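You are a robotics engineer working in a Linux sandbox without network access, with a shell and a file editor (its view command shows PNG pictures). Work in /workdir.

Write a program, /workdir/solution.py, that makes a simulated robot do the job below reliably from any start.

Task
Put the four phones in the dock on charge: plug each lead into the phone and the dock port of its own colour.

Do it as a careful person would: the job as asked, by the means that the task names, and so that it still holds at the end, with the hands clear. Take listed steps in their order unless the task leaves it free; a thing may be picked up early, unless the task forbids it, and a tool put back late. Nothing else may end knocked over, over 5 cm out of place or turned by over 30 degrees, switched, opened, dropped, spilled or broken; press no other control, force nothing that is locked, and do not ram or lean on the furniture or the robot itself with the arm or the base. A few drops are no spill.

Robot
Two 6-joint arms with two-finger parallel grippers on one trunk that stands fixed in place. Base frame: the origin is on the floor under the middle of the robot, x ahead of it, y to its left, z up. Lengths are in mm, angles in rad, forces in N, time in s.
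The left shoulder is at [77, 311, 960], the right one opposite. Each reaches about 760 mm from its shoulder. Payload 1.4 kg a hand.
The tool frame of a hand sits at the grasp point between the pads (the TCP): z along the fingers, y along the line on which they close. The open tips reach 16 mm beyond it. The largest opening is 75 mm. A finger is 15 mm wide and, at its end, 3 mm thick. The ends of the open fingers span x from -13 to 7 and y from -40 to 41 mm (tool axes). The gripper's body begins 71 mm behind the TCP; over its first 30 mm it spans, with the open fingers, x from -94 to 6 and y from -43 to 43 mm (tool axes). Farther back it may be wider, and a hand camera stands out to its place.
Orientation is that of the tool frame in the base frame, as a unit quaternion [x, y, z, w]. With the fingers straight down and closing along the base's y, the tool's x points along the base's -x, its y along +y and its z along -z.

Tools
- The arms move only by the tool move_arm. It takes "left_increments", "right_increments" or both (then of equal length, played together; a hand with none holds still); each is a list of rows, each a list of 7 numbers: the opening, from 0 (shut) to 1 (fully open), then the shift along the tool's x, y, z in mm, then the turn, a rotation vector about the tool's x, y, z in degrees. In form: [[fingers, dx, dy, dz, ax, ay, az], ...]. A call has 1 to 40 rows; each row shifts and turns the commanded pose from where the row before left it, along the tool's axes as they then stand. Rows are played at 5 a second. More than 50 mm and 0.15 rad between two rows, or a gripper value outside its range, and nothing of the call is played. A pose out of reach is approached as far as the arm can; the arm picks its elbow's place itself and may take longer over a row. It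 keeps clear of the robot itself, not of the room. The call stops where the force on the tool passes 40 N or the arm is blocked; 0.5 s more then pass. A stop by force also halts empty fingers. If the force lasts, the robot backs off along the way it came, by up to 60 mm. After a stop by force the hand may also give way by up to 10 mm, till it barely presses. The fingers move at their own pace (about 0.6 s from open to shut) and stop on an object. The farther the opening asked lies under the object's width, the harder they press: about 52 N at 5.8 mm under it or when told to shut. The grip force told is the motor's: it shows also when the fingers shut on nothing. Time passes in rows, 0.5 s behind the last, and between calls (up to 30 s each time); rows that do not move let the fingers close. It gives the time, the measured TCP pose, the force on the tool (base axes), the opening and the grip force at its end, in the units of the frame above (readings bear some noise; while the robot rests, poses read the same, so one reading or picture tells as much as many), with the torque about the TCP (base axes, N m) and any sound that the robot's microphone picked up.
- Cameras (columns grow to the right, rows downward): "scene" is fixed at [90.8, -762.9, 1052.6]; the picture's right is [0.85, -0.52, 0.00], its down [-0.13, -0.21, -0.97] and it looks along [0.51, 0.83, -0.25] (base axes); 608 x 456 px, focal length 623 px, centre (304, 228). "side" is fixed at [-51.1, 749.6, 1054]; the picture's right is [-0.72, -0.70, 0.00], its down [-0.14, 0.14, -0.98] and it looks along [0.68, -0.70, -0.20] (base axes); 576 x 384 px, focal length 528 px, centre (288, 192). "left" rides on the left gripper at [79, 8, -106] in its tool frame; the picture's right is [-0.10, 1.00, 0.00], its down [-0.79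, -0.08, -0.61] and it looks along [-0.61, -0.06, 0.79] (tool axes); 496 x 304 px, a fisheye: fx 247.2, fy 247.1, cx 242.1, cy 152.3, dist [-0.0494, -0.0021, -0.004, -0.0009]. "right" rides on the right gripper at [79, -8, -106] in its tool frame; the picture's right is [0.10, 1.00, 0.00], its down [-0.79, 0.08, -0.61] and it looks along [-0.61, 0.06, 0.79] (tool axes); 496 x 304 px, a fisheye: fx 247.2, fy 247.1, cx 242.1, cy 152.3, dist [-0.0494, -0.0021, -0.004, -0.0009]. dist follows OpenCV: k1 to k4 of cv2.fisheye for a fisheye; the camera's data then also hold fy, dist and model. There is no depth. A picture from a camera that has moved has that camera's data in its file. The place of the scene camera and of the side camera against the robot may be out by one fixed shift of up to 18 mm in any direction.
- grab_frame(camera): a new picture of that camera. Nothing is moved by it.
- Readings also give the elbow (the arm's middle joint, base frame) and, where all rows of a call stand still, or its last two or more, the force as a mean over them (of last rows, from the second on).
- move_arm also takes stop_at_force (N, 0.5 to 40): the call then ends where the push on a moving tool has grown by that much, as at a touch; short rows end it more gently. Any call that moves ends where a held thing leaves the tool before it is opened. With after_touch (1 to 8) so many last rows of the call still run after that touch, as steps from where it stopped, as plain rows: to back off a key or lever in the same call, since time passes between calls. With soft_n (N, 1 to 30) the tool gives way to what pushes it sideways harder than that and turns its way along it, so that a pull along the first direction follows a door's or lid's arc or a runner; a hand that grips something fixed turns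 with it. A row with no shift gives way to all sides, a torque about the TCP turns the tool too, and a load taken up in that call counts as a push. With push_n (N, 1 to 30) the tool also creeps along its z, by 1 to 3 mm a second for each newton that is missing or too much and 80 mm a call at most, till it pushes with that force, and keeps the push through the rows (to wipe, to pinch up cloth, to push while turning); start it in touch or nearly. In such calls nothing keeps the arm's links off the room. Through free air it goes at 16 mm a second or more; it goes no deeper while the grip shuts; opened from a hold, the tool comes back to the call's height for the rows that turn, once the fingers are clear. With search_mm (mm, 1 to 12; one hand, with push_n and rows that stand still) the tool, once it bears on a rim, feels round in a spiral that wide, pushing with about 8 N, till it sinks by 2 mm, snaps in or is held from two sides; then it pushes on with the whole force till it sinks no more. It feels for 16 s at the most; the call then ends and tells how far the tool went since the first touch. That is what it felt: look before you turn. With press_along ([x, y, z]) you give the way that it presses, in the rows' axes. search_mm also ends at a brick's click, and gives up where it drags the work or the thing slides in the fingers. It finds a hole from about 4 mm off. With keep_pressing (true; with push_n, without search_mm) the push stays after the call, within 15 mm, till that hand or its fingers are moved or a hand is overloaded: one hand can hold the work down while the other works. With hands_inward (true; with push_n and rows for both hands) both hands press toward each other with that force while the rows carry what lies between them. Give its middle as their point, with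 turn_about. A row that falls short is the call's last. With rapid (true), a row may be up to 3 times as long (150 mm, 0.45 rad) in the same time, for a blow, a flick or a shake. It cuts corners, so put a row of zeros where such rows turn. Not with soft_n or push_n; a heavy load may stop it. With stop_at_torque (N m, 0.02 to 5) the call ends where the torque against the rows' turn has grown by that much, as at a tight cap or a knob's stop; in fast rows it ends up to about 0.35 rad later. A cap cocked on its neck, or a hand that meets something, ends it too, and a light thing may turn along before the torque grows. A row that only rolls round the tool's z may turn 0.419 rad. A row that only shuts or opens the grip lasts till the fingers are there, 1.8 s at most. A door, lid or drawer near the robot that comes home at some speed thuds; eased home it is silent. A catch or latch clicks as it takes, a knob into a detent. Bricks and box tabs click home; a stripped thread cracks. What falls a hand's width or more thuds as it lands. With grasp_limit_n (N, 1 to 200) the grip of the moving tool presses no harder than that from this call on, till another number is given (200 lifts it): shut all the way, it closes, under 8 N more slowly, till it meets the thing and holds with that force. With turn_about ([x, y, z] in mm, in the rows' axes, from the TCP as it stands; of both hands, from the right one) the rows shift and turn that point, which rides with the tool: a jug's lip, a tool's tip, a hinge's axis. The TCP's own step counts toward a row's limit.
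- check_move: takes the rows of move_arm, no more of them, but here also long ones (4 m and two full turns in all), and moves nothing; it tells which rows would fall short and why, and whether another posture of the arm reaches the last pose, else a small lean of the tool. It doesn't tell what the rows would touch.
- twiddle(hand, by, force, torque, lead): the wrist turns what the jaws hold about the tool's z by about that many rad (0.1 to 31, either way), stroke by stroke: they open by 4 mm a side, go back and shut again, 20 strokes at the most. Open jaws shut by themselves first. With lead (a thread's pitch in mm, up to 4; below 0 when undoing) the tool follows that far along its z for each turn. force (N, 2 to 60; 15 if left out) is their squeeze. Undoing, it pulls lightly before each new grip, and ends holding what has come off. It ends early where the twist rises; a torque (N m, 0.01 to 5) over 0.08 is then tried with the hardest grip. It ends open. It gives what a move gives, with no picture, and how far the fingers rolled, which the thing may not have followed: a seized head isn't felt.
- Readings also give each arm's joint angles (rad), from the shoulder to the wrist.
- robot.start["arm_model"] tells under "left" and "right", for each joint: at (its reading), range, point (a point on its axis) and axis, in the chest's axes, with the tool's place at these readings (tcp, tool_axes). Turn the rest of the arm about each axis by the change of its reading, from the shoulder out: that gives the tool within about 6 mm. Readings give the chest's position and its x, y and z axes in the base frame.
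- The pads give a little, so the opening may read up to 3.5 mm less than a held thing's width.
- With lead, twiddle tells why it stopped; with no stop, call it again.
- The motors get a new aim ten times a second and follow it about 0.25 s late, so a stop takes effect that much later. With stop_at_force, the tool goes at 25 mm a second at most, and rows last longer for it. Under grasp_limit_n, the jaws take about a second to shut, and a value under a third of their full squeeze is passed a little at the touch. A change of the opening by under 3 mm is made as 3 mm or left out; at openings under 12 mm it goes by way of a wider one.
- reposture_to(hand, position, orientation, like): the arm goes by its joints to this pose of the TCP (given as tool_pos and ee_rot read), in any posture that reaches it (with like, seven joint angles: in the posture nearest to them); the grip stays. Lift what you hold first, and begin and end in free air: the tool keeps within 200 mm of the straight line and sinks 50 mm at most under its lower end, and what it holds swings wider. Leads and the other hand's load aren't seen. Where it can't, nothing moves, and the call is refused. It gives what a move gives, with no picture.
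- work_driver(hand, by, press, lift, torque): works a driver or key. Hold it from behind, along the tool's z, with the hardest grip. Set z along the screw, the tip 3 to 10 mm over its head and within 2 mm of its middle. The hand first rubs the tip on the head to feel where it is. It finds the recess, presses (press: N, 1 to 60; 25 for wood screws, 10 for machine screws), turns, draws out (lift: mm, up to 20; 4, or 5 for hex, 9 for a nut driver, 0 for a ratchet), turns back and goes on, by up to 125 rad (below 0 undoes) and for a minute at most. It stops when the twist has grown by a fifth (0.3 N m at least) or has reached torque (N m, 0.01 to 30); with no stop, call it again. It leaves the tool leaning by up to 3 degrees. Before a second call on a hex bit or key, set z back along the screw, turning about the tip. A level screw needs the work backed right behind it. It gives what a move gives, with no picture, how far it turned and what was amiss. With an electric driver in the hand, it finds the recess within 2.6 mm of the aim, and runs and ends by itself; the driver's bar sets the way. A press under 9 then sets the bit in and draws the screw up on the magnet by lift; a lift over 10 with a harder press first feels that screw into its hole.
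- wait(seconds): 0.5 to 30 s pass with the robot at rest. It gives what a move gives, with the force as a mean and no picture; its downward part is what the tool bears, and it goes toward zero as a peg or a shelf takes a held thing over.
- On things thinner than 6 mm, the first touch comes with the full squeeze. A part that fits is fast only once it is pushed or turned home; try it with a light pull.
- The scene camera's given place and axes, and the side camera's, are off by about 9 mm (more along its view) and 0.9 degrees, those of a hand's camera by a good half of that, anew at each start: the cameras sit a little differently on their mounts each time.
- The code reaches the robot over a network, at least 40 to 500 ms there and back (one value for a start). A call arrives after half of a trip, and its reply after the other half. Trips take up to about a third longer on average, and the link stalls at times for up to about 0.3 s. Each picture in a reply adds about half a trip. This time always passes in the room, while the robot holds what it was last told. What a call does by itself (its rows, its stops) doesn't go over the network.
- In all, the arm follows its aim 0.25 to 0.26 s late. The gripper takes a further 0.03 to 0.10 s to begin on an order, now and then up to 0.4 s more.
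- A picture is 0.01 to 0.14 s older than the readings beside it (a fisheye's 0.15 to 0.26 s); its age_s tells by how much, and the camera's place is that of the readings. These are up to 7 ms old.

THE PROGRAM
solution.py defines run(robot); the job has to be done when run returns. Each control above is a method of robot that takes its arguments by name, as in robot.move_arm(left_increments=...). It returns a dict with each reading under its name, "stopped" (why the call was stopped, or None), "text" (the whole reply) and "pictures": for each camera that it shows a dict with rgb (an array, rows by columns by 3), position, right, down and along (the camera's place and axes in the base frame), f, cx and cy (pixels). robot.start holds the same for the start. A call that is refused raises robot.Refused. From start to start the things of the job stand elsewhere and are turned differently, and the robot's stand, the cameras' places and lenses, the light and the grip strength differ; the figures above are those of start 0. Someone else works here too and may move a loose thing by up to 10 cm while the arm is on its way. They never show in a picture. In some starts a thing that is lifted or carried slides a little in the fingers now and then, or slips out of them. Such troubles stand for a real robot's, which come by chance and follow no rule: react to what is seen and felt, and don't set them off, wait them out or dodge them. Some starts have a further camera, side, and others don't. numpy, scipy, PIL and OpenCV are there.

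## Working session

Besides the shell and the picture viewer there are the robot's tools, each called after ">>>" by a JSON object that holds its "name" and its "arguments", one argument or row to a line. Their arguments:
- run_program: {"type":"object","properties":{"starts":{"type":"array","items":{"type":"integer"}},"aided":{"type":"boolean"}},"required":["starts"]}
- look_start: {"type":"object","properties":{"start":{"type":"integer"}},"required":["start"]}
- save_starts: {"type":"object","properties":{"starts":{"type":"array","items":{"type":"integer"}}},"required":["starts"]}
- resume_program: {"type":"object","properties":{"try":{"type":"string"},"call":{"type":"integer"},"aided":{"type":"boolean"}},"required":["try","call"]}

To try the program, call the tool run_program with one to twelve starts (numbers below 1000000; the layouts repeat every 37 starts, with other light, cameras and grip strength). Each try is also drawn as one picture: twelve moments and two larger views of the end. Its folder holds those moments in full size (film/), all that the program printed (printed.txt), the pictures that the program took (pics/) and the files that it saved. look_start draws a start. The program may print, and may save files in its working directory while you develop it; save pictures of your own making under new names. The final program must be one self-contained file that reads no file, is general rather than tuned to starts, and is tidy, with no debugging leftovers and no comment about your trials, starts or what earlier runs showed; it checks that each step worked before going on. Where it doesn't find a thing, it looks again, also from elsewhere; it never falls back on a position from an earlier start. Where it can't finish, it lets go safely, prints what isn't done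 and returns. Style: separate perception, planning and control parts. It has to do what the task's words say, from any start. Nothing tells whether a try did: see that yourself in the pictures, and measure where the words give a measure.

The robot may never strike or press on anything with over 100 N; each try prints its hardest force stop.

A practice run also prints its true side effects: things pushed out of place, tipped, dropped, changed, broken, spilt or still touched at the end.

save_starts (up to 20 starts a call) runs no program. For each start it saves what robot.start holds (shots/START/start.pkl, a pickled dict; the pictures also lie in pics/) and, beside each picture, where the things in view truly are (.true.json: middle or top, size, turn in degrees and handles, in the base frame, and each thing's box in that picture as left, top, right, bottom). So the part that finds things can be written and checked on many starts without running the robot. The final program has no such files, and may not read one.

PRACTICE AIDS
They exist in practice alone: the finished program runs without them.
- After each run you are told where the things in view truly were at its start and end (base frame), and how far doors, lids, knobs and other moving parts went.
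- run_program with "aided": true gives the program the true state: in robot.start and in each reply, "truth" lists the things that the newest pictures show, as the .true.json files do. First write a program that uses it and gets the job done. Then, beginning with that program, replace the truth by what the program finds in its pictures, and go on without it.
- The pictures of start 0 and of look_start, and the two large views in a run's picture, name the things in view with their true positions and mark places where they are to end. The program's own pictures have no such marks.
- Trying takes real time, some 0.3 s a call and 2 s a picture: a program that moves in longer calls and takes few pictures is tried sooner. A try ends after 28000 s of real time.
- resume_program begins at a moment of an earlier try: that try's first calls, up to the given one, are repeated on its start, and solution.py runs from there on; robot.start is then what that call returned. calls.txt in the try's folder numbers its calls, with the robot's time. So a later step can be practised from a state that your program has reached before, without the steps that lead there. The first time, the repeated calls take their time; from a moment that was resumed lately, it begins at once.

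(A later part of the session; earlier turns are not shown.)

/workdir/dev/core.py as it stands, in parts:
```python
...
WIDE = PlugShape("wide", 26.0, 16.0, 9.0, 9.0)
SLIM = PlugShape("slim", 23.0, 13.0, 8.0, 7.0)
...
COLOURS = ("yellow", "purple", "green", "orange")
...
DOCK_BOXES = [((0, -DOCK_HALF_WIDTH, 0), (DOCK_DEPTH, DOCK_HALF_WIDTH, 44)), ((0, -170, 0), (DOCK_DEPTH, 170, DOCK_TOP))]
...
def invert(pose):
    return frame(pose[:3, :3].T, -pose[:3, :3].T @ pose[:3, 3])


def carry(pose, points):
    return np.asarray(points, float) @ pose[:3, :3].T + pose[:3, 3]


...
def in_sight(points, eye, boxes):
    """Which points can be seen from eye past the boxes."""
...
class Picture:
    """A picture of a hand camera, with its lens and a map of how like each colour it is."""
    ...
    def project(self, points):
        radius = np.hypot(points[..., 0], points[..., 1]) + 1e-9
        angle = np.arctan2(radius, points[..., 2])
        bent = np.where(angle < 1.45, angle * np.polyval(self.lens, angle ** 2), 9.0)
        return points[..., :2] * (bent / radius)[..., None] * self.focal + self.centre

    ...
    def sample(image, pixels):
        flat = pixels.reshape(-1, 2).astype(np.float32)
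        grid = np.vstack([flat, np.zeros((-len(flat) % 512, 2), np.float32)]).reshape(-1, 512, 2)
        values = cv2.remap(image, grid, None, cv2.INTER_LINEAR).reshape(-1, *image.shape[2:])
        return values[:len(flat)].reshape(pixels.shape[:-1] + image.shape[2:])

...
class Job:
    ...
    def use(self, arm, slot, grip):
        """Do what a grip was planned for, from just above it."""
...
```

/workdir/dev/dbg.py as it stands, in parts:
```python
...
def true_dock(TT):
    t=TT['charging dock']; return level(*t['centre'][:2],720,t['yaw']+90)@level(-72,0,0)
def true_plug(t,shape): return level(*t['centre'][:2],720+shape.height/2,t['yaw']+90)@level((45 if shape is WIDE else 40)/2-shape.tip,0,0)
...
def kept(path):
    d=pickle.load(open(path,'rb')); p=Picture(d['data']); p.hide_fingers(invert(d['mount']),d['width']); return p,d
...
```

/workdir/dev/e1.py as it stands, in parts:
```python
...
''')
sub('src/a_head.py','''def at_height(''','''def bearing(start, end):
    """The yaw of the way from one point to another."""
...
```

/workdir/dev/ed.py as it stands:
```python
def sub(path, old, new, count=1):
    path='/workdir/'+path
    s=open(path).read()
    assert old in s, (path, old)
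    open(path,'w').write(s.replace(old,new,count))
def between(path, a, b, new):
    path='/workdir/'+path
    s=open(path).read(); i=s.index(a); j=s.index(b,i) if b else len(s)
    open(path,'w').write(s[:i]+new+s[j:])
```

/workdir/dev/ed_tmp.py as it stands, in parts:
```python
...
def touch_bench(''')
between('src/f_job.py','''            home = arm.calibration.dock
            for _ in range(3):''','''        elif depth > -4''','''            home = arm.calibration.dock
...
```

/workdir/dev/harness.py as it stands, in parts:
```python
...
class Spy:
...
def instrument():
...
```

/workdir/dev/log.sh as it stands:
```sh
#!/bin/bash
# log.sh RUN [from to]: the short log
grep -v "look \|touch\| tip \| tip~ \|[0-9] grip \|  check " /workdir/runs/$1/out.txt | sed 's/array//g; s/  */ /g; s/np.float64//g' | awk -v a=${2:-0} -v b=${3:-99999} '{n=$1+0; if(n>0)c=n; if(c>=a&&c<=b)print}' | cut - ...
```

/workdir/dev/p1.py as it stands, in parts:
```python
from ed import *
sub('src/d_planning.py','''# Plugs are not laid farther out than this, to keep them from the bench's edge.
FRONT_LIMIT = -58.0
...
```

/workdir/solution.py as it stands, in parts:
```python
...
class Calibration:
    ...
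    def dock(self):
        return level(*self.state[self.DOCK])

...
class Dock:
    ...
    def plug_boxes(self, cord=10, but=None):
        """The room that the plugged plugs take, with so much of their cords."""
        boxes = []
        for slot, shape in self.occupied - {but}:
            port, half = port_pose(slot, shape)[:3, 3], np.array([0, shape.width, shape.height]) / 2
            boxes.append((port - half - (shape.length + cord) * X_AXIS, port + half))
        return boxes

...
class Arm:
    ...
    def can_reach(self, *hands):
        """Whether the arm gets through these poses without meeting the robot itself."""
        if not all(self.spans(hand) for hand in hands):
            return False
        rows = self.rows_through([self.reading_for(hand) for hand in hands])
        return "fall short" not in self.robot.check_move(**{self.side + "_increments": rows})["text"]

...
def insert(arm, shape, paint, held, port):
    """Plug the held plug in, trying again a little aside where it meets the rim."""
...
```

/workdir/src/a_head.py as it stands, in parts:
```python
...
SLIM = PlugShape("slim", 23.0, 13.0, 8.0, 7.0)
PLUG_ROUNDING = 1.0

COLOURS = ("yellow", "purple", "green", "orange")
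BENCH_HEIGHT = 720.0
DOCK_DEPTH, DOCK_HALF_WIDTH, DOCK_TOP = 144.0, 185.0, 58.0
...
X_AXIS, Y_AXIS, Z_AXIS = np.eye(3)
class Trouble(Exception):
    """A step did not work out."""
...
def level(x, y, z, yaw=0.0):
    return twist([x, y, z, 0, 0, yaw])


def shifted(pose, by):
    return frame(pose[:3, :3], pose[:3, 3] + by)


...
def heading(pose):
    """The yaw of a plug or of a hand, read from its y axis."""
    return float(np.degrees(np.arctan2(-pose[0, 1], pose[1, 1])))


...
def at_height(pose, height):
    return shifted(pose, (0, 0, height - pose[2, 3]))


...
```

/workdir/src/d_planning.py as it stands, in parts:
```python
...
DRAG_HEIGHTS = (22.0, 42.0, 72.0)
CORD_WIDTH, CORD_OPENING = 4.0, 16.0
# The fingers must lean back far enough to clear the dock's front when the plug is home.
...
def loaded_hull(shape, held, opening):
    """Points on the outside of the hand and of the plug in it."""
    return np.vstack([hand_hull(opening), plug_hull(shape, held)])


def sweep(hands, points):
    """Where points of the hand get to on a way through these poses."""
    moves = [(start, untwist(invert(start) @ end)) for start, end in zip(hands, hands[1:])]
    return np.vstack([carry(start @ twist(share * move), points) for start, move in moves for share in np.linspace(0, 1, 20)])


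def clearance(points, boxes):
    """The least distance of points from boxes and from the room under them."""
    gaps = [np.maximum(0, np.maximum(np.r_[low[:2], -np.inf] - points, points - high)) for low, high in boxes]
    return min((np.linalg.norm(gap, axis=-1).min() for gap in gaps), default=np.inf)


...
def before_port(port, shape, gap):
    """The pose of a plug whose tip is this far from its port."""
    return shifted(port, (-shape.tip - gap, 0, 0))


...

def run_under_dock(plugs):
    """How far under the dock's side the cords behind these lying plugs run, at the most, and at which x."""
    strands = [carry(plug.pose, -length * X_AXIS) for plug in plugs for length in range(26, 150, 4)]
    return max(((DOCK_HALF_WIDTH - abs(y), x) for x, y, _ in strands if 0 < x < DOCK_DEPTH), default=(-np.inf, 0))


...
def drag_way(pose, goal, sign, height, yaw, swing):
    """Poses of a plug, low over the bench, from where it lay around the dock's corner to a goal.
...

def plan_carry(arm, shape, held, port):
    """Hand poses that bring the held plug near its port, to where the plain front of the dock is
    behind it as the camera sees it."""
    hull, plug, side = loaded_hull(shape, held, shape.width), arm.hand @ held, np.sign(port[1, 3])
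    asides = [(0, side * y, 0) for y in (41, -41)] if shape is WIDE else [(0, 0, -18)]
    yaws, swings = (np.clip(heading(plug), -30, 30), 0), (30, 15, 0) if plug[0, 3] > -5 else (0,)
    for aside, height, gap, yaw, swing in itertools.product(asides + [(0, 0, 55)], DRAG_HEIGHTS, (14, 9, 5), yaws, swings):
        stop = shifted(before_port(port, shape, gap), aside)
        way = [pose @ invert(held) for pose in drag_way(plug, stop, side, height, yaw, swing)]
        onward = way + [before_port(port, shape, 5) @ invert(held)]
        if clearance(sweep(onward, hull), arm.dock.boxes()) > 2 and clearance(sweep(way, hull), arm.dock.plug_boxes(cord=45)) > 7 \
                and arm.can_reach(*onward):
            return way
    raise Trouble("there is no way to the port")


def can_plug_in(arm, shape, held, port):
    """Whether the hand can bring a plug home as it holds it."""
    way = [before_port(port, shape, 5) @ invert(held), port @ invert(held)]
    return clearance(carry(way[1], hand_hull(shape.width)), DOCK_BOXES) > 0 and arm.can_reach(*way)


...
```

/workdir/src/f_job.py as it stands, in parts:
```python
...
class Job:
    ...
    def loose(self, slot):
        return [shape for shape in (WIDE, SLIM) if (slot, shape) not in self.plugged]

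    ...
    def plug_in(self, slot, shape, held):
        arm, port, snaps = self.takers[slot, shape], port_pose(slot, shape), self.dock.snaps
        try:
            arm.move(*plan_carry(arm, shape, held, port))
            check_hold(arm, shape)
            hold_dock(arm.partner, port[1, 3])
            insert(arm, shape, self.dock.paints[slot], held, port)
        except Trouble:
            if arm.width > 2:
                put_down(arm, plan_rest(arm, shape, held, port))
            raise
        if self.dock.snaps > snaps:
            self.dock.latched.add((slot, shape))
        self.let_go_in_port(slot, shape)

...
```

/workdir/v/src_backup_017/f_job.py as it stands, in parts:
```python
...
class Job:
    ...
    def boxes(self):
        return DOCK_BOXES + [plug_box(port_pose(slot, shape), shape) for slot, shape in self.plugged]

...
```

```bash
cd /workdir; cat > dev/z1.py <<'E'
"""where the second plug lies after the first is seated"""
import glob,re,sys,numpy as np
from numpy import array
rows=[]
for f in sorted(glob.glob('/workdir/runs/*/out.txt')):
    if int(f.split('/')[-2][:3])<36: continue
    seen=set(); last=None; carry=None
    for l in open(f):
        m=re.match(r'\s*(\d+) carry (.*)',l)
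        if m: carry=eval(m.group(2))
        m=re.match(r'(\d+) seated (\w+) (\w+) .*(\{.*\})',l)
        if m and m.group(3) not in seen:
            seen.add(m.group(3)); t=eval(m.group(4)); o=t['wide' if m.group(2)=='slim' else 'slim']
            if o and carry is not None: rows.append((f.split('/')[-2],m.group(3),m.group(2),carry[0],min(c[0] for c in carry),o))
import matplotlib; matplotlib.use('Agg')
E
sed -i '$d' dev/z1.py; cat >> dev/z1.py <<'E'
print(len(rows))
for col in ('purple','yellow','green','orange'):
    R=[r for r in rows if r[1]==col]; s=1 if col in('purple','yellow') else -1
    P=np.array([[r[5][0][0],s*r[5][0][1],s*r[5][1]] for r in R])
    print(col,len(R),'pct 5/25/50/75/95'); print(np.percentile(P,[5,25,50,75,95],axis=0).T.round(0))
    for r in R:
        if r[5][0][0]<-60 or r[5][0][2]<0 or abs(r[5][2]-90)>20: print('   ',r)
E
python3 dev/z1.py
```

```text
178
purple 44 pct 5/25/50/75/95
[[-68. -59. -28. -21.  11.]
 [201. 210. 216. 222. 256.]
 [ 42.  47.  51.  59.  62.]]
    ('036_start37', 'purple', 'slim', array([ 28., 221.,  22.]), np.float64(-51.0), (array([-64., 210.,   4.]), 60, 90))
    ('041_start53', 'purple', 'slim', array([135., 230.,  22.]), np.float64(-51.0), (array([-62., 212.,   4.]), 60, 90))
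    ('041_start56', 'purple', 'slim', array([ 23., 238.,  22.]), np.float64(-51.0), (array([-68., 212.,   4.]), 62, 90))
    ('041_start58', 'purple', 'slim', array([ 98., 239.,  22.]), np.float64(-51.0), (array([-63., 209.,   4.]), 60, 90))
    ('041_start59', 'purple', 'wide', array([107., 259.,  22.]), np.float64(-53.0), (array([ -78.,   80., -185.]), 114, 97))
    ('053_start71', 'purple', 'slim', array([ 13., 227.,  22.]), np.float64(-51.0), (array([-68., 208.,   4.]), 61, 90))
    ('062_start95', 'purple', 'slim', array([100., 235.,  22.]), np.float64(-51.0), (array([-64., 209.,   4.]), 59, 90))
    ('062_start96', 'purple', 'slim', array([161., 261.,  22.]), np.float64(-51.0), (array([-68., 215.,   4.]), 63, 90))
yellow 48 pct 5/25/50/75/95
[[-61. -49. -38. -22. -15.]
 [266. 287. 292. 300. 307.]
 [ 42.  45.  50.  55.  62.]]
    ('036_start42', 'yellow', 'slim', array([ -5., 342.,  22.]), np.float64(-51.0), (array([-63., 300.,   4.]), 63, 90))
    ('041_start63', 'yellow', 'slim', array([-28., 226.,  22.]), np.float64(-28.0), (array([-76., 209.,   4.]), 44, 90))
    ('062_start102', 'yellow', 'slim', array([ 46., 427.,  22.]), np.float64(-36.0), (array([-65., 309.,   4.]), 64, 90))
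green 43 pct 5/25/50/75/95
[[-51. -41. -18.   6.  40.]
 [205. 242. 245. 252. 261.]
 [ 29.  39.  46.  50.  68.]]
    ('036_start44', 'green', 'wide', array([  82., -225.,   72.]), np.float64(-53.0), (array([ -79., -201.,    4.]), -54, 90))
    ('041_start53', 'green', 'wide', array([  92., -233.,   22.]), np.float64(-53.0), (array([ -63., -244.,    4.]), -52, 90))
orange 43 pct 5/25/50/75/95
[[-57. -23. -11.  -2.  20.]
 [284. 304. 325. 331. 340.]
 [ 16.  30.  39.  42.  57.]]
    ('036_start48', 'orange', 'wide', array([ -41., -239.,   22.]), np.float64(-41.0), (array([ -92., -228.,    4.]), -58, 90))
    ('053_start73', 'orange', 'wide', array([  -9., -173.,   72.]), np.float64(-23.0), (array([ -83., -225.,    6.]), 104, 90))
```

```bash
cd /workdir; python3 - <<'E'
import cv2,numpy as np
def c(n,x,y,w=130,h=100,k=4):
    im=cv2.imread(f'runs/065_start75/pics/{n}_right.png')[y:y+h,x:x+w]
    return cv2.resize(im,None,fx=k,fy=k,interpolation=cv2.INTER_CUBIC)
cv2.imwrite('v/a.png',np.vstack([np.hstack([c('034',290,0),c('048',170,10),c('037',90,15)]),np.hstack([c('377',130,70),c('417',130,0),c('420',180,55)])]))
E
ls -d runs/*start38 runs/*start1; cat dev/edge.py | head -40
```

```text
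runs/018_start1
runs/019_start1
runs/020_start1
runs/022_start1
runs/023_start1
runs/025_start1
runs/036_start38
from dbg import *
import os,re
runs={}
for d in sorted(glob.glob('../runs/0[234]*_start*')):
    n=len(glob.glob(d+'/[0-9]*_*t.pkl')); k=int(d.split('start')[1])%37
    if n>runs.get(k,(0,))[0]: runs[k]=(n,d)
ims=[]
x,y=np.meshgrid(np.arange(20,-161,-2.),np.arange(450,-451,-2.),indexing='ij')
pts=np.dstack([x,y,0*x])
for k in sorted(runs):
    acc=[]
    fs=sorted(glob.glob(runs[k][1]+'/[0-9]*_*t.pkl'))
    for f in fs:
        d=pickle.load(open(f,'rb'))
        if not d['sighted'] : continue
        cam=d['hand']@d['mount']
        if cam[2,3]<110: continue
        p=Picture.__new__(Picture); data=d['data']
        p.focal=np.array([data['f'],data.get('fy',data['f'])]); p.centre=np.array([data['cx'],data['cy']]); p.lens=np.r_[np.array(data['dist'])[::-1],1.]
        uv=p.project(carry(invert(cam),pts))
        ok=(uv[...,0]>20)&(uv[...,0]<470)&(uv[...,1]>1)&(uv[...,1]<150)
        im=Picture.sample(data['rgb'].astype(np.float32),uv); im[~ok]=np.nan
        acc.append(im)
    import warnings; warnings.simplefilter('ignore')
    m=np.nan_to_num(np.nanmedian(acc,axis=0)).astype(np.uint8)[...,::-1].copy()
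    for xx in (0,-50,-100): m[(20-xx)//2,::4]=(0,0,255)
    cv2.putText(m,str(k),(3,16),0,.55,(0,0,255),2)
    ims.append(m)
cv2.imwrite('/workdir/v/a.png',grid(ims,3))
for k,m in zip(sorted(runs),ims):
    m=m.astype(float); m=cv2.medianBlur(m.astype(np.uint8),5).astype(float); seen=m.sum(2)>30
    bg=np.log((m[...,0]+3)/(m[...,1]+3)); ref=np.median(bg[25:35,100:350])
    off=np.where(seen,np.where(bg>ref+0.2,1,-1),0); off[:15]=0
    best=max(((off*(x<a+s*y)).sum(),a,s) for a in range(-150,-50,2) for s in np.arange(-.3,.3,.01))
    d=pickle.load(open(sorted(glob.glob(runs[k][1]+'/[0-9]*_*t.pkl'))[12],'rb')); t=d['truth']['charging dock']
    print(k,best[1],round(np.degrees(np.arctan(best[2]))),'dock yaw',t['yaw']+90,'edge yaw in base',round(t['yaw']+90-np.degrees(np.arctan(best[2]))),'front',d['dock'][:2,3].round())
```

View /workdir/v/a.png

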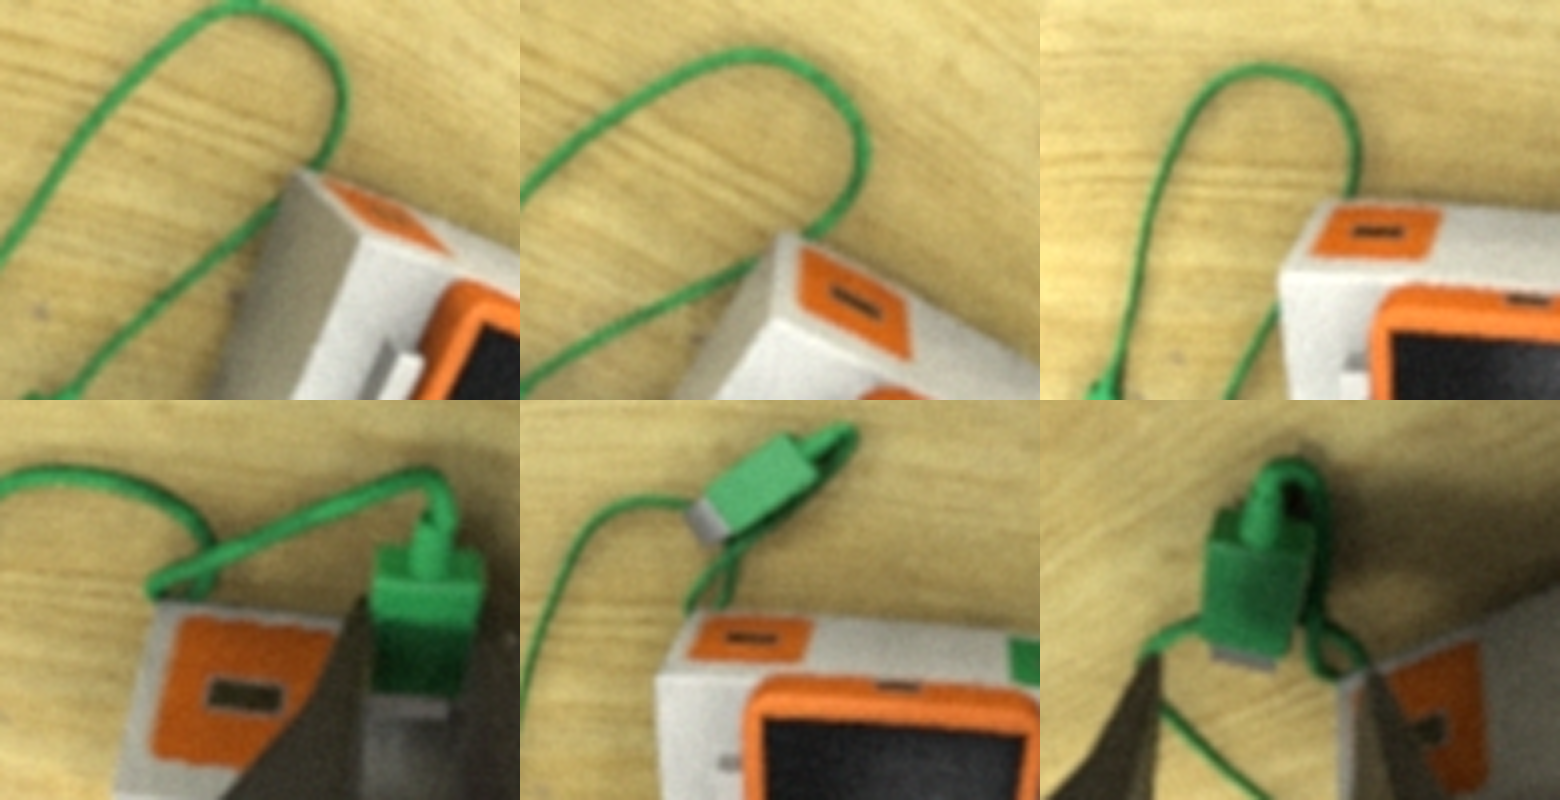

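```bash
cd /workdir/dev; cat dbg.py | head -40; cat pin.py | head -40
```

```text
import sys,pickle,json,glob,time
sys.path.insert(0,'/workdir/dev')
from core import *
np.set_printoptions(precision=2,suppress=True,linewidth=220)
def read_hand(r,h): return frame(Rotation.from_quat(r[h+'_ee_rot']).as_matrix(),r[h+'_tool_pos'])@frame(origin=TIP_CORNER)
def views(run):
    L=pickle.load(open(run+'/log.pkl','rb')); out=[]; TT={}
    for k,r in L:
        for t in r.get('truth',[]): TT.setdefault(t['name'],t)
        if k!='pic': last=r; continue
        for c,p in r['pictures'].items():
            if c in('left','right'): out.append((c,p,last))
    return L[0][1],TT,out
def true_dock(TT):
    t=TT['charging dock']; return level(*t['centre'][:2],720,t['yaw']+90)@level(-72,0,0)
def true_plug(t,shape): return level(*t['centre'][:2],720+shape.height/2,t['yaw']+90)@level((45 if shape is WIDE else 40)/2-shape.tip,0,0)
def canvas(pic,k,gamma=.7): return cv2.resize((255*(pic.rgb/255)**gamma).astype(np.uint8),None,fx=k,fy=k,interpolation=cv2.INTER_CUBIC)[...,::-1].copy()
def dots(im,uv,k,col=(255,255,255),r=12):
    for u in uv:
        if np.abs(u).max()<2000: cv2.circle(im,tuple(np.int32(((u+.5)*k-.5)*16)),r,col,-1,cv2.LINE_AA,4)
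def grid(ims,cols):
    H=max(i.shape[0] for i in ims);W=max(i.shape[1] for i in ims)
    ims=[cv2.copyMakeBorder(i,0,H-i.shape[0],0,W-i.shape[1],0) for i in ims]
    while len(ims)%cols: ims.append(ims[0]*0)
    return np.vstack([np.hstack(ims[i:i+cols]) for i in range(0,len(ims),cols)])
def load_pic(path):
    d=json.load(open(path[:-4]+'.json')); d['rgb']=cv2.imread(path)[...,::-1].copy(); return Picture(d)
def kept(path):
    d=pickle.load(open(path,'rb')); p=Picture(d['data']); p.hide_fingers(invert(d['mount']),d['width']); return p,d
def zoom(pic,centre,half,k,marks=(),gamma=.5):
    x0,y0=int(centre[0]-half[0]),int(centre[1]-half[1])
    im=cv2.warpAffine((255*(pic.rgb/255)**gamma).astype(np.uint8),np.array([[k,0,-k*x0+(k-1)/2],[0,k,-k*y0+(k-1)/2]],float),(2*half[0]*k,2*half[1]*k),flags=cv2.INTER_CUBIC)[...,::-1].copy()
    for uv,col in marks: dots(im,np.asarray(uv)-(x0,y0),k,col,20)
    return im
def plug_marks(pic,pose,shape,paint,masked=False):
    o=plug_outline(shape,paint,invert(pose)[:3,3]); f,a,g,s=find_edges(pic,pose,o,3,masked,True)
    return [(pic.project(carry(pose,o.points)),(255,255,255)),(f[g],(0,255,0))]
from dbg import *
cases=[('041_start59',53,1),('041_start58',324,2),('033_start15',479,2),('041_start51',665,2),('036_start38',282,2),('041_start53',53,1)]
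ims=[]
for run,n,slot in cases:
    p,d=kept(glob.glob(f'../runs/{run}/{n:03d}_*t.pkl')[0]); cam=d['hand']@d['mount']; s=1 if slot<2 else -1
    x,y=np.meshgrid(np.arange(-40,250,.4),np.arange(165,265,.4))
    uv=p.project(carry(invert(cam),np.dstack([x,s*y,0*x+2])))
    im=(255*(Picture.sample(p.rgb,uv).clip(0,255)/255)**.7).astype(np.uint8)[...,::-1].copy()
    im[50,100:460:6]=(0,0,255)
    cv2.putText(im,f'{run} {cam[:3,3].round()}',(3,240),0,.55,(0,0,255),2); ims.append(im)
    line=np.array([[[xx,s*(185+o),2] for xx in range(-8,153,8)] for o in (2,4,7,11)])
    uv=p.project(carry(invert(cam),line))
    print(run); print((10*Picture.sample(p.likeness,uv)[...,slot]*Picture.sample(p.visible,uv)).astype(int))
cv2.imwrite('/workdir/v/a.png',grid(ims,2))
```

```bash
cd /workdir/dev; cat > z2.py <<'E'
"""resting shape of the leads: bench map in the frame of the pair of plugs"""
from dbg import *
acc=[]
for run in sorted(glob.glob('../runs/0[456]*_start*')):
    fs=sorted(glob.glob(run+'/0[0-4]*_*t.pkl'))
    for f in fs:
        d=pickle.load(open(f,'rb'))
        if not d['sighted'] or not d['truth'] or d['paints'] is None or 'charging dock' not in d['truth']: continue
        cam=d['hand']@d['mount']; D=true_dock(d['truth']); p=None
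        for paint,c in enumerate(COLOURS):
            w,s=(d['truth'].get(f'{n} {c} plug') for n in ('wide','slim'))
            if not w or not s or abs(w['yaw']-s['yaw'])>1.5: continue
            W=invert(D)@true_plug(w,WIDE)
            if np.hypot(*(carry(W,[-90,-20,0])-cam[:3,3])[:2])>130: continue
            if p is None: p=kept(f)[0]
            x,y=np.meshgrid(np.arange(-200,20,.25),np.arange(30,-75,-.25))
            pts=carry(W,np.dstack([x,y,0*x-2.5])); uv=p.project(carry(invert(cam),pts))
            ok=(Picture.sample(p.visible,uv)>.99)&in_sight(pts,cam[:3,3],DOCK_BOXES)
            if ok.mean()<.95: continue
            acc.append(Picture.sample(p.likeness,uv)[...,paint])
    if len(acc)>80: break
print(len(acc))
m=np.mean(acc,axis=0); cv2.imwrite('/workdir/v/a.png',np.vstack([(255*m/m.max()).astype(np.uint8),(255*acc[0]).astype(np.uint8)]))
for xx in range(-30,-190,-10):
    col=m[:,int((xx+200)*4)]; ys=np.arange(30,-75,-.25)
    a=col*(ys>-20.5); b=col*(ys<-20.5); a=a*(a>a.max()/2); b=b*(b>b.max()/2)
    print(xx,round((a*ys).sum()/a.sum(),1),round((b*ys).sum()/b.sum(),1),round(col.max(),2))
E
python3 z2.py; python3 edge.py 2>&1 | tail -37
```

```text
2
-30 1.8 -41.0 1.0
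-40 1.4 -40.4 0.98
-50 0.7 -40.8 0.98
-60 1.4 -41.2 0.93
-70 2.1 -42.6 0.99
-80 2.8 -43.7 0.99
-90 4.2 -45.3 0.97
-100 5.1 -46.8 0.99
-110 5.9 -47.0 1.0
-120 6.5 -46.7 1.0
-130 6.0 -45.0 0.99
-140 5.3 -42.0 1.0
-150 -0.1 -33.9 1.0
-160 -14.4 -32.0 0.07
-170 18.7 -24.9 0.01
-180 26.2 -51.9 0.0
0 -98 -4 dock yaw -4.0 edge yaw in base 0 front [488.   0.]
1 -124 2 dock yaw 3.0 edge yaw in base 1 front [480.  73.]
2 -96 6 dock yaw 6.0 edge yaw in base 0 front [458. -39.]
3 -124 -3 dock yaw -3.0 edge yaw in base 0 front [374. 123.]
4 -110 -12 dock yaw -10.0 edge yaw in base 2 front [398.  31.]
5 -120 -2 dock yaw -1.0 edge yaw in base 1 front [448.  54.]
6 -122 1 dock yaw 1.0 edge yaw in base 0 front [366.  65.]
7 -118 -2 dock yaw 3.0 edge yaw in base 5 front [497. 120.]
8 -114 -5 dock yaw -5.0 edge yaw in base 0 front [403.  34.]
9 -144 -1 dock yaw 0.0 edge yaw in base 1 front [421.  49.]
10 -130 2 dock yaw 2.0 edge yaw in base 0 front [419.  -2.]
11 -120 8 dock yaw 8.0 edge yaw in base 0 front [410.  -3.]
12 -124 1 dock yaw 1.0 edge yaw in base 0 front [415.  56.]
13 -124 -4 dock yaw -4.0 edge yaw in base 0 front [423. 121.]
14 -146 -10 dock yaw -4.0 edge yaw in base 6 front [365. 152.]
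15 -124 -3 dock yaw -4.0 edge yaw in base -1 front [345.  63.]
16 -86 2 dock yaw 3.0 edge yaw in base 1 front [436. 119.]
17 -134 5 dock yaw 4.0 edge yaw in base -1 front [422. -53.]
18 -134 3 dock yaw 4.0 edge yaw in base 1 front [426. 102.]
19 -118 -6 dock yaw -6.0 edge yaw in base 0 front [462.   4.]
20 -100 1 dock yaw 1.0 edge yaw in base 0 front [496.  11.]
21 -126 -6 dock yaw -5.0 edge yaw in base 1 front [424.  63.]
22 -72 1 dock yaw -4.0 edge yaw in base -5 front [486. -28.]
23 -124 1 dock yaw 1.0 edge yaw in base 0 front [462. -23.]
24 -108 -4 dock yaw -4.0 edge yaw in base 0 front [398. 177.]
25 -148 -3 dock yaw 1.0 edge yaw in base 4 front [516. 166.]
26 -102 -5 dock yaw -5.0 edge yaw in base 0 front [444. 114.]
27 -144 0 dock yaw 0.0 edge yaw in base 0 front [399.  17.]
28 -136 -1 dock yaw 1.0 edge yaw in base 2 front [379. 111.]
29 -98 -3 dock yaw -3.0 edge yaw in base 0 front [340.  52.]
30 -108 3 dock yaw 3.0 edge yaw in base 0 front [394.  62.]
31 -136 2 dock yaw 2.0 edge yaw in base 0 front [482. 118.]
32 -102 5 dock yaw 6.0 edge yaw in base 1 front [465.  57.]
33 -106 2 dock yaw 2.0 edge yaw in base 0 front [503.  18.]
34 -120 -9 dock yaw -9.0 edge yaw in base 0 front [520.  15.]
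35 -90 -3 dock yaw -3.0 edge yaw in base 0 front [400. 112.]
36 -104 1 dock yaw 1.0 edge yaw in base 0 front [393.  76.]
```

```bash
cd /workdir/dev; cat > z3.py <<'E'
"""depth of each inner cord under the dock, by truth and template"""
from dbg import *
import re
L=np.arange(26,153,2.); B=np.interp(L,(60,120,140,152),(0,6,4,-10))
for k in range(37):
    T={}
    for f in glob.glob(f'../shots/{k}/pics/*.true.json'):
        for t in json.load(open(f))['things']: T[t['name']]=t
    for run in sorted(glob.glob('../runs/0[3-6]*_start*')):
        if int(run.split('start')[1])%37==k and (len([n for n in T if 'plug' in n and 'lamp' not in n])<8 or 'charging dock' not in T):
            for f in sorted(glob.glob(run+'/0[0-4]*_*t.pkl'))[-1:]:
                for n,t in pickle.load(open(f,'rb'))['truth'].items(): T.setdefault(n,t)
    if 'charging dock' not in T: print(k,'no dock'); continue
    D=true_dock(T['charging dock']); out=[]
    for c in COLOURS:
        s=1 if c in('yellow','purple') else -1
        best=(-99,0); old=-99
        for sh,o in ((WIDE,1),(SLIM,-1)):
            t=T.get(f'{sh.name} {c} plug')
            if not t: continue
            P=invert(D)@true_plug(t,sh)
            pts=carry(P,np.c_[-L,o*B,0*L]); p0=carry(P,np.c_[-L,0*B,0*L])
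            dep=np.minimum(185-np.abs(pts[:,1]),np.minimum(pts[:,0],144-pts[:,0]))
            i=dep.argmax(); best=max(best,(round(dep[i],1),round(pts[i,0]),round(185-abs(pts[i,1]))))
            old=max([old]+[185-abs(y) for x,y,_ in p0 if 0<x<144])
        if best[0]>-10: out.append(f'{c} {tuple(map(float,best))} old {old:.0f}')
    print(k,out) if out else None
E
python3 z3.py
```

```text
Traceback (most recent call last):
  File "/workdir/dev/z3.py", line 14, in <module>
    D=true_dock(T['charging dock']); out=[]
  File "/workdir/dev/dbg.py", line 15, in true_dock
    t=TT['charging dock']; return level(*t['centre'][:2],720,t['yaw']+90)@level(-72,0,0)
      ~~^^^^^^^^^^^^^^^^^
KeyError: 'charging dock'
```

```bash
cd /workdir/dev; sed -i "s/true_dock(T\['charging dock'\])/true_dock(T)/" z3.py; python3 z3.py
```

```text
1 ['green (4.0, 5.0, 4.0) old -0']
7 ['green (-7.3, 146.0, -7.0) old -11']
14 ['green (7.8, 86.0, 8.0) old 7']
15 ['green (23.7, 98.0, 24.0) old 22']
16 ['purple (-1.8, 2.0, -2.0) old -6']
21 ['green (2.6, 140.0, 3.0) old -1']
22 ['purple (11.6, 32.0, 12.0) old 14']
24 ['green (-2.6, 140.0, -3.0) old -7']
```

```bash
cd /workdir/runs; cat 03[6-9]*/out.txt 04[0-9]*/out.txt 053*/out.txt 062*/out.txt 2>/dev/null | grep "TROUBLE" | sed 's/^[0-9]* //; s/[0-9.]* mm/N mm/' | sort | uniq -c | sort -rn | head -20; echo carries; cat 03[6-9]*/out.txt 04[0-9]*/out.txt 053*/out.txt 062*/out.txt | grep -c " carry "; grep -l "slipped" 0[3-6]*/out.txt; cat ../dev/stub_ready.py; cat ../dev/s.sh
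```

```text
      8 TROUBLE in sight_dock the dock is not where it was
      4 TROUBLE in close_on the grip closed to N mm on the slim plug
      3 TROUBLE in examine_plug the plug does not show between the fingers
      2 TROUBLE in pinch_cord the cord lies too near the dock
      2 TROUBLE in pick_up the plug is not between the fingers
      1 TROUBLE in touch_bench the right arm was held up
      1 TROUBLE in touch_bench the fingers did not meet the bench
      1 TROUBLE in settle the right arm was held up
      1 TROUBLE in push_dock_back the left arm was held up
      1 TROUBLE in plan_carry there is no way to the port
      1 TROUBLE in lift_dock the fingers missed the dock's wall
      1 TROUBLE in insert the plug would not go in
      1 TROUBLE in examine_plug the plug has tipped in the fingers
      1 TROUBLE in close_on the left arm was held up
carries
357
import sys; sys.path.insert(0,'/workdir/dev')
from harness import *
def run(robot):
    robot=Spy(robot); instrument()
    wrap(core,'seat_phones',lambda r,a:P(N(),'seated phones',[robot.show(c+' phone')[0][0] for c in COLOURS],CTX['sight']),lambda a:P(N(),'before',[robot.show(c+' phone')[0][0] for c in COLOURS],CTX['sight']))
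    wrap(Arm,'set_opening',lambda r,a,o:o or P('shut',hand6(a.hand),a.width))
    try:
        job=Job(robot); job.get_ready(); P([robot.show(c+' phone')[0][0] for c in COLOURS],CTX['sight'])
    except Exception: P(traceback.format_exc())
    P('time',time.time()-robot.t0)
#!/bin/bash
# s.sh RUN from to: very short log, repeated lines dropped
bash /workdir/dev/log.sh "$@" | grep -v "in hand\|lined up\| hold \|heard\|frozen\|located" | sed "s/'//g; s/\[ /[/g; s/\. / /g; s/\.,/,/g; s/\.\]/]/g; s/[()]//g" | awk '{k=$0; sub(/^ *[0-9]+ /,"",k); if(!(k in seen) || $1+0>seen[k]+60) print; seen[k]=$1+0}'
```

```bash
cd /workdir/dev; python3 - <<'E'
from ed import *
sub('src/d_planning.py','''def run_under_dock(plugs):
    """How far under the dock's side the cords behind these lying plugs run, at the most, and at which x."""
    strands = [carry(plug.pose, -length * X_AXIS) for plug in plugs for length in range(26, 150, 4)]
''','''def run_under_dock(plugs):
    """How far under the dock's side the cords behind these lying plugs run, at the most, and at which x."""
    strands = [carry(plug.pose, (-length, side * np.interp(length, *CORD_BULGE), 0))
               for plug in plugs for length in range(26, 146, 4) for side in (1, -1)]
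''')
sub('src/a_head.py','''PLUG_ROUNDING = 1.0
''','''PLUG_ROUNDING = 1.0
# A lead lies in a U: at these distances behind a plug its cord bulges out by so much.
CORD_BULGE = (60, 120, 145), (0, 6, 3)
''')
between('src/d_planning.py','def plan_carry(','def can_plug_in(','''def hanging_way(pose, goal, sign, slant):
    """Poses of a plug that lift its whole lead off the bench and, on the way to a goal, lay it down
    straight along the dock's front, slanting back by so much."""
    lane = level(-40, goal[1, 3], 0, -sign * (90 + slant))
    descent = [at_height(lane @ level(-short, 0, 0), height) for short, height in LAYING_CURVE]
    return [at_height(pose, LAYING_CURVE[0][1]), *descent, level(*goal[:2, 3], DRAG_HEIGHTS[-1], -sign * 30), goal]


def plan_carry(arm, shape, held, port, hanging):
    """Hand poses that bring the held plug near its port, to where the plain front of the dock is
    behind it as the camera sees it. Its lead is dragged along or, if that is asked for and can be done, hangs."""
    hull, plug, side = loaded_hull(shape, held, shape.width), arm.hand @ held, np.sign(port[1, 3])
    asides = ([(0, side * y, 0) for y in (41, -41)] if shape is WIDE else [(0, 0, -18)]) + [(0, 0, 55)]
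    yaws, swings = (np.clip(heading(plug), -30, 30), 0), (30, 15, 0) if plug[0, 3] > -5 else (0,)
    slants = (15, 8, 0, -12) if abs(port[1, 3]) > 100 else (8, 0, -12)

    def stop(aside, gap):
        return shifted(before_port(port, shape, gap), aside)

    hanging_ways = (hanging_way(plug, stop(aside, gap), side, slant)
                    for slant, aside, gap in itertools.product(slants, asides, (14, 9, 5)) if hanging)
    drag_ways = (drag_way(plug, stop(aside, gap), side, height, yaw, swing)
                 for aside, height, gap, yaw, swing in itertools.product(asides, DRAG_HEIGHTS, (14, 9, 5), yaws, swings))
    for poses in itertools.chain(hanging_ways, drag_ways):
        way = [pose @ invert(held) for pose in poses]
        onward = way + [before_port(port, shape, 5) @ invert(held)]
        if clearance(sweep(onward, hull), arm.dock.boxes()) > 2 and clearance(sweep(way, hull), arm.dock.plug_boxes(cord=45)) > 7 \\
                and arm.can_reach(*onward):
            return way
    raise Trouble("there is no way to the port")


''')
sub('src/d_planning.py','''CORD_WIDTH, CORD_OPENING''','''# A plug whose hanging lead is laid down: how far short of its goal it is, and how high.
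LAYING_CURVE = ((190, 320), (190, 295), (125, 260), (60, 205), (10, 130))
CORD_WIDTH, CORD_OPENING''')
sub('src/f_job.py','plan_carry(arm, shape, held, port))','plan_carry(arm, shape, held, port, len(self.loose(slot)) == 2))')
E
cd /workdir; bash dev/build.sh; cat > dev/stub_lay.py <<'E'
import sys; sys.path.insert(0,'/workdir/dev')
from harness import *
def run(robot):
    robot=Spy(robot); instrument()
    try: core.run(robot)
    except Exception: P(traceback.format_exc())
    P('time',time.time()-robot.t0)
E
cp dev/stub_main.py solution.py
```

```text
(no output)
```

>>> {"name": "run_program", "arguments": {
  "starts": [75,78,74,76],
  "aided": true
}}

```text
start 75: the program ran to its end; ended at 1087 s after 795 calls; force stops 0; side effects: none; picture: runs/066_start75/film.png
truly, at the start (base frame, mm): yellow lead middle [418.0, 466.0, 722.0]; wide yellow plug middle [506.0, 459.0, 724.0], turned -109.0 degrees; slim yellow plug middle [493.0, 419.0, 724.0], turned -109.0 degrees; purple lead middle [523.0, 345.0, 722.0]; wide purple plug middle [611.0, 342.0, 724.0], turned -106.0 degrees; green lead middle [495.0, -143.0, 722.0]; wide green plug middle [581.0, -158.0, 724.0], turned -114.0 degrees; slim green plug middle [565.0, -197.0, 724.0], turned -114.0 degrees; orange lead middle [439.0, -253.0, 722.0]; wide orange plug middle [520.0, -287.0, 724.0], turned -127.0 degrees; slim orange plug middle [495.0, -321.0, 724.0], turned -127.0 degrees; ultraviolet curing lamp plug middle [690.0, 608.0, 805.0], turned 0.0 degrees
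truly, at the end (base frame, mm): yellow lead middle [370.0, 208.0, 742.0]; wide yellow plug middle [453.0, 234.0, 742.0], turned -87.0 degrees; slim yellow plug middle [455.0, 193.0, 771.0], turned -87.0 degrees; purple lead middle [374.0, 131.0, 741.0]; wide purple plug middle [457.0, 152.0, 742.0], turned -87.0 degrees; slim purple plug middle [457.0, 112.0, 771.0], turned -87.0 degrees; green lead middle [441.0, 6.0, 741.0]; wide green plug middle [465.0, -10.0, 742.0], turned -92.0 degrees; slim green plug middle [463.0, 29.0, 771.0], turned -87.0 degrees; orange lead middle [389.0, -82.0, 746.0]; wide orange plug middle [470.0, -94.0, 742.0], turned -88.0 degrees; slim orange plug middle [468.0, -53.0, 771.0], turned -87.0 degrees; yellow phone middle [537.0, 197.0, 771.0], turned -87.0 degrees; ultraviolet curing lamp middle [695.0, 380.0, 752.0], turned -90.0 degrees; microfibre cloth middle [696.0, -277.0, 723.0], its own corners [[765.0, -344.0, 723.0], [761.0, -214.0, 725.0], [631.0, -213.0, 723.0], [635.0, -342.0, 723.0]], 100% lying open; orange phone middle [550.0, -49.0, 771.0], turned -87.0 degrees
truly, parts that move: curing lamp key slides from 0 (shut) to 2 (open) mm: -0 at the start, -0 to -0 on the way, -0 at the end
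Setback: the grip closed to 0.0 mm on the wide plug.
Setback: the grip closed to 0.0 mm on the wide plug.

start 78: the program ran to its end; ended at 1015 s after 761 calls; force stops 0; side effects: none; picture: runs/066_start78/film.png
truly, at the start (base frame, mm): yellow lead middle [379.0, 282.0, 722.0]; wide yellow plug middle [443.0, 342.0, 724.0], turned -60.0 degrees; slim yellow plug middle [464.0, 306.0, 724.0], turned -60.0 degrees; purple lead middle [459.0, 269.0, 725.0]; wide purple plug middle [543.0, 298.0, 724.0], turned -87.0 degrees; slim purple plug middle [545.0, 256.0, 724.0], turned -87.0 degrees; green lead middle [395.0, -234.0, 722.0]; wide green plug middle [479.0, -210.0, 724.0], turned -87.0 degrees; slim green plug middle [481.0, -252.0, 724.0], turned -87.0 degrees; orange lead middle [334.0, -331.0, 722.0]; wide orange plug middle [414.0, -293.0, 724.0], turned -79.0 degrees; slim orange plug middle [422.0, -334.0, 724.0], turned -79.0 degrees; purple phone middle [462.0, 58.0, 771.0], turned -99.0 degrees; yellow phone middle [475.0, 139.0, 771.0], turned -99.0 degrees; orange phone middle [437.0, -104.0, 771.0], turned -99.0 degrees; green phone middle [450.0, -23.0, 771.0], turned -99.0 degrees
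truly, at the end (base frame, mm): yellow lead middle [327.0, 183.0, 743.0]; wide yellow plug middle [414.0, 193.0, 742.0], turned -100.0 degrees; slim yellow plug middle [407.0, 151.0, 771.0], turned -100.0 degrees; purple lead middle [315.0, 108.0, 742.0]; wide purple plug middle [400.0, 112.0, 742.0], turned -101.0 degrees; slim purple plug middle [393.0, 71.0, 771.0], turned -99.0 degrees; green lead middle [300.0, -18.0, 737.0]; wide green plug middle [373.0, -50.0, 742.0], turned -100.0 degrees; slim green plug middle [380.0, -11.0, 771.0], turned -99.0 degrees; orange lead middle [283.0, -99.0, 746.0]; wide orange plug middle [359.0, -131.0, 742.0], turned -101.0 degrees; slim orange plug middle [366.0, -91.0, 771.0], turned -100.0 degrees; curing lamp key middle [645.0, 290.0, 784.0], slid to -0.0 (shut 0.0, open 2.0); ultraviolet curing lamp middle [645.0, 330.0, 752.0], turned -90.0 degrees; yellow phone middle [488.0, 138.0, 771.0], turned -100.0 degrees; green circuit board middle [625.0, 180.0, 721.0], turned 85.0 degrees
truly, parts that move: curing lamp key slides from 0 (shut) to 2 (open) mm: -0 at the start, -0 to -0 on the way, -0 at the end

start 74: the program ran to its end; ended at 861 s after 609 calls; force stops 0; side effects: none; picture: runs/066_start74/film.png
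truly, at the start (base frame, mm): yellow lead middle [561.0, 348.0, 722.0]; wide yellow plug middle [623.0, 411.0, 724.0], turned -58.0 degrees; slim yellow plug middle [645.0, 375.0, 724.0], turned -58.0 degrees; purple lead middle [439.0, 256.0, 722.0]; wide purple plug middle [526.0, 267.0, 724.0], turned -96.0 degrees; slim purple plug middle [522.0, 225.0, 724.0], turned -96.0 degrees; green lead middle [677.0, -239.0, 722.0]; wide green plug middle [757.0, -203.0, 724.0], turned -80.0 degrees; slim green plug middle [765.0, -244.0, 724.0], turned -80.0 degrees; orange lead middle [518.0, -383.0, 722.0]; wide orange plug middle [590.0, -331.0, 724.0], turned -68.0 degrees; slim orange plug middle [606.0, -370.0, 724.0], turned -68.0 degrees; ultraviolet curing lamp plug middle [740.0, 558.0, 805.0], turned 0.0 degrees
truly, at the end (base frame, mm): yellow lead middle [409.0, 157.0, 742.0]; wide yellow plug middle [494.0, 170.0, 742.0], turned -94.0 degrees; slim yellow plug middle [491.0, 129.0, 771.0], turned -94.0 degrees; purple lead middle [403.0, 71.0, 743.0]; wide purple plug middle [488.0, 88.0, 742.0], turned -94.0 degrees; slim purple plug middle [486.0, 47.0, 771.0], turned -94.0 degrees; green lead middle [403.0, -66.0, 743.0]; wide green plug middle [478.0, -76.0, 742.0], turned -94.0 degrees; slim green plug middle [480.0, -36.0, 771.0], turned -93.0 degrees; orange lead middle [394.0, -139.0, 745.0]; wide orange plug middle [473.0, -158.0, 742.0], turned -94.0 degrees; slim orange plug middle [475.0, -118.0, 771.0], turned -94.0 degrees; yellow phone middle [573.0, 124.0, 771.0], turned -94.0 degrees; curing lamp key middle [745.0, 290.0, 784.0], slid to -0.0 (shut 0.0, open 2.0); orange phone middle [557.0, -123.0, 771.0], turned -94.0 degrees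; ultraviolet curing lamp middle [745.0, 330.0, 752.0], turned -90.0 degrees
truly, parts that move: curing lamp key slides from 0 (shut) to 2 (open) mm: -0 at the start, -0 to -0 on the way, -0 at the end; new phone battery pull tab turns from -9 (shut) to 180 (open) degrees: -9 at the start, -9 to -9 on the way, -9 at the end

start 76: the program ran to its end; ended at 1175 s after 686 calls; force stops 0; side effects: none; picture: runs/066_start76/film.png
truly, at the start (base frame, mm): yellow lead middle [398.0, 293.0, 722.0]; wide yellow plug middle [489.0, 299.0, 725.0], turned -99.0 degrees; slim yellow plug middle [476.0, 253.0, 724.0], turned -103.0 degrees; purple lead middle [513.0, 277.0, 722.0]; wide purple plug middle [598.0, 260.0, 724.0], turned -115.0 degrees; slim purple plug middle [582.0, 221.0, 724.0], turned -116.0 degrees; green lead middle [400.0, -300.0, 722.0]; wide green plug middle [486.0, -284.0, 724.0], turned -93.0 degrees; slim green plug middle [484.0, -326.0, 724.0], turned -93.0 degrees; orange lead middle [514.0, -338.0, 722.0]; wide orange plug middle [595.0, -314.0, 724.0], turned -127.0 degrees; slim orange plug middle [570.0, -348.0, 724.0], turned -127.0 degrees; yellow phone middle [501.0, 93.0, 771.0], turned -84.0 degrees; purple phone middle [509.0, 11.0, 771.0], turned -84.0 degrees; charging dock middle [516.0, -29.0, 748.0], turned -84.0 degrees; green phone middle [517.0, -70.0, 771.0], turned -84.0 degrees
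truly, at the end (base frame, mm): yellow lead middle [347.0, 77.0, 668.0]; wide yellow plug middle [338.0, 89.0, 523.0], turned 53.0 degrees; slim yellow plug middle [419.0, 85.0, 771.0], turned -84.0 degrees; purple lead middle [342.0, 19.0, 741.0]; wide purple plug middle [423.0, 44.0, 742.0], turned -84.0 degrees; slim purple plug middle [427.0, 4.0, 771.0], turned -84.0 degrees; green lead middle [359.0, -110.0, 746.0]; wide green plug middle [440.0, -119.0, 742.0], turned -84.0 degrees; slim green plug middle [436.0, -80.0, 771.0], turned -84.0 degrees; orange lead middle [386.0, -211.0, 779.0]; wide orange plug middle [448.0, -201.0, 742.0], turned -84.0 degrees; slim orange plug middle [445.0, -160.0, 771.0], turned -84.0 degrees; orange phone middle [526.0, -152.0, 771.0], turned -84.0 degrees; microfibre cloth middle [696.0, -377.0, 723.0], its own corners [[765.0, -444.0, 723.0], [761.0, -314.0, 725.0], [631.0, -312.0, 723.0], [635.0, -442.0, 723.0]], 100% lying open; yellow phone middle [501.0, 93.0, 771.0], turned -84.0 degrees; green phone middle [518.0, -71.0, 771.0], turned -84.0 degrees
truly, parts that move: curing lamp key slides from 0 (shut) to 2 (open) mm: -0 at the start, -0 to -0 on the way, -0 at the end
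Not done: the wide plug of the yellow lead is not in its port.
```

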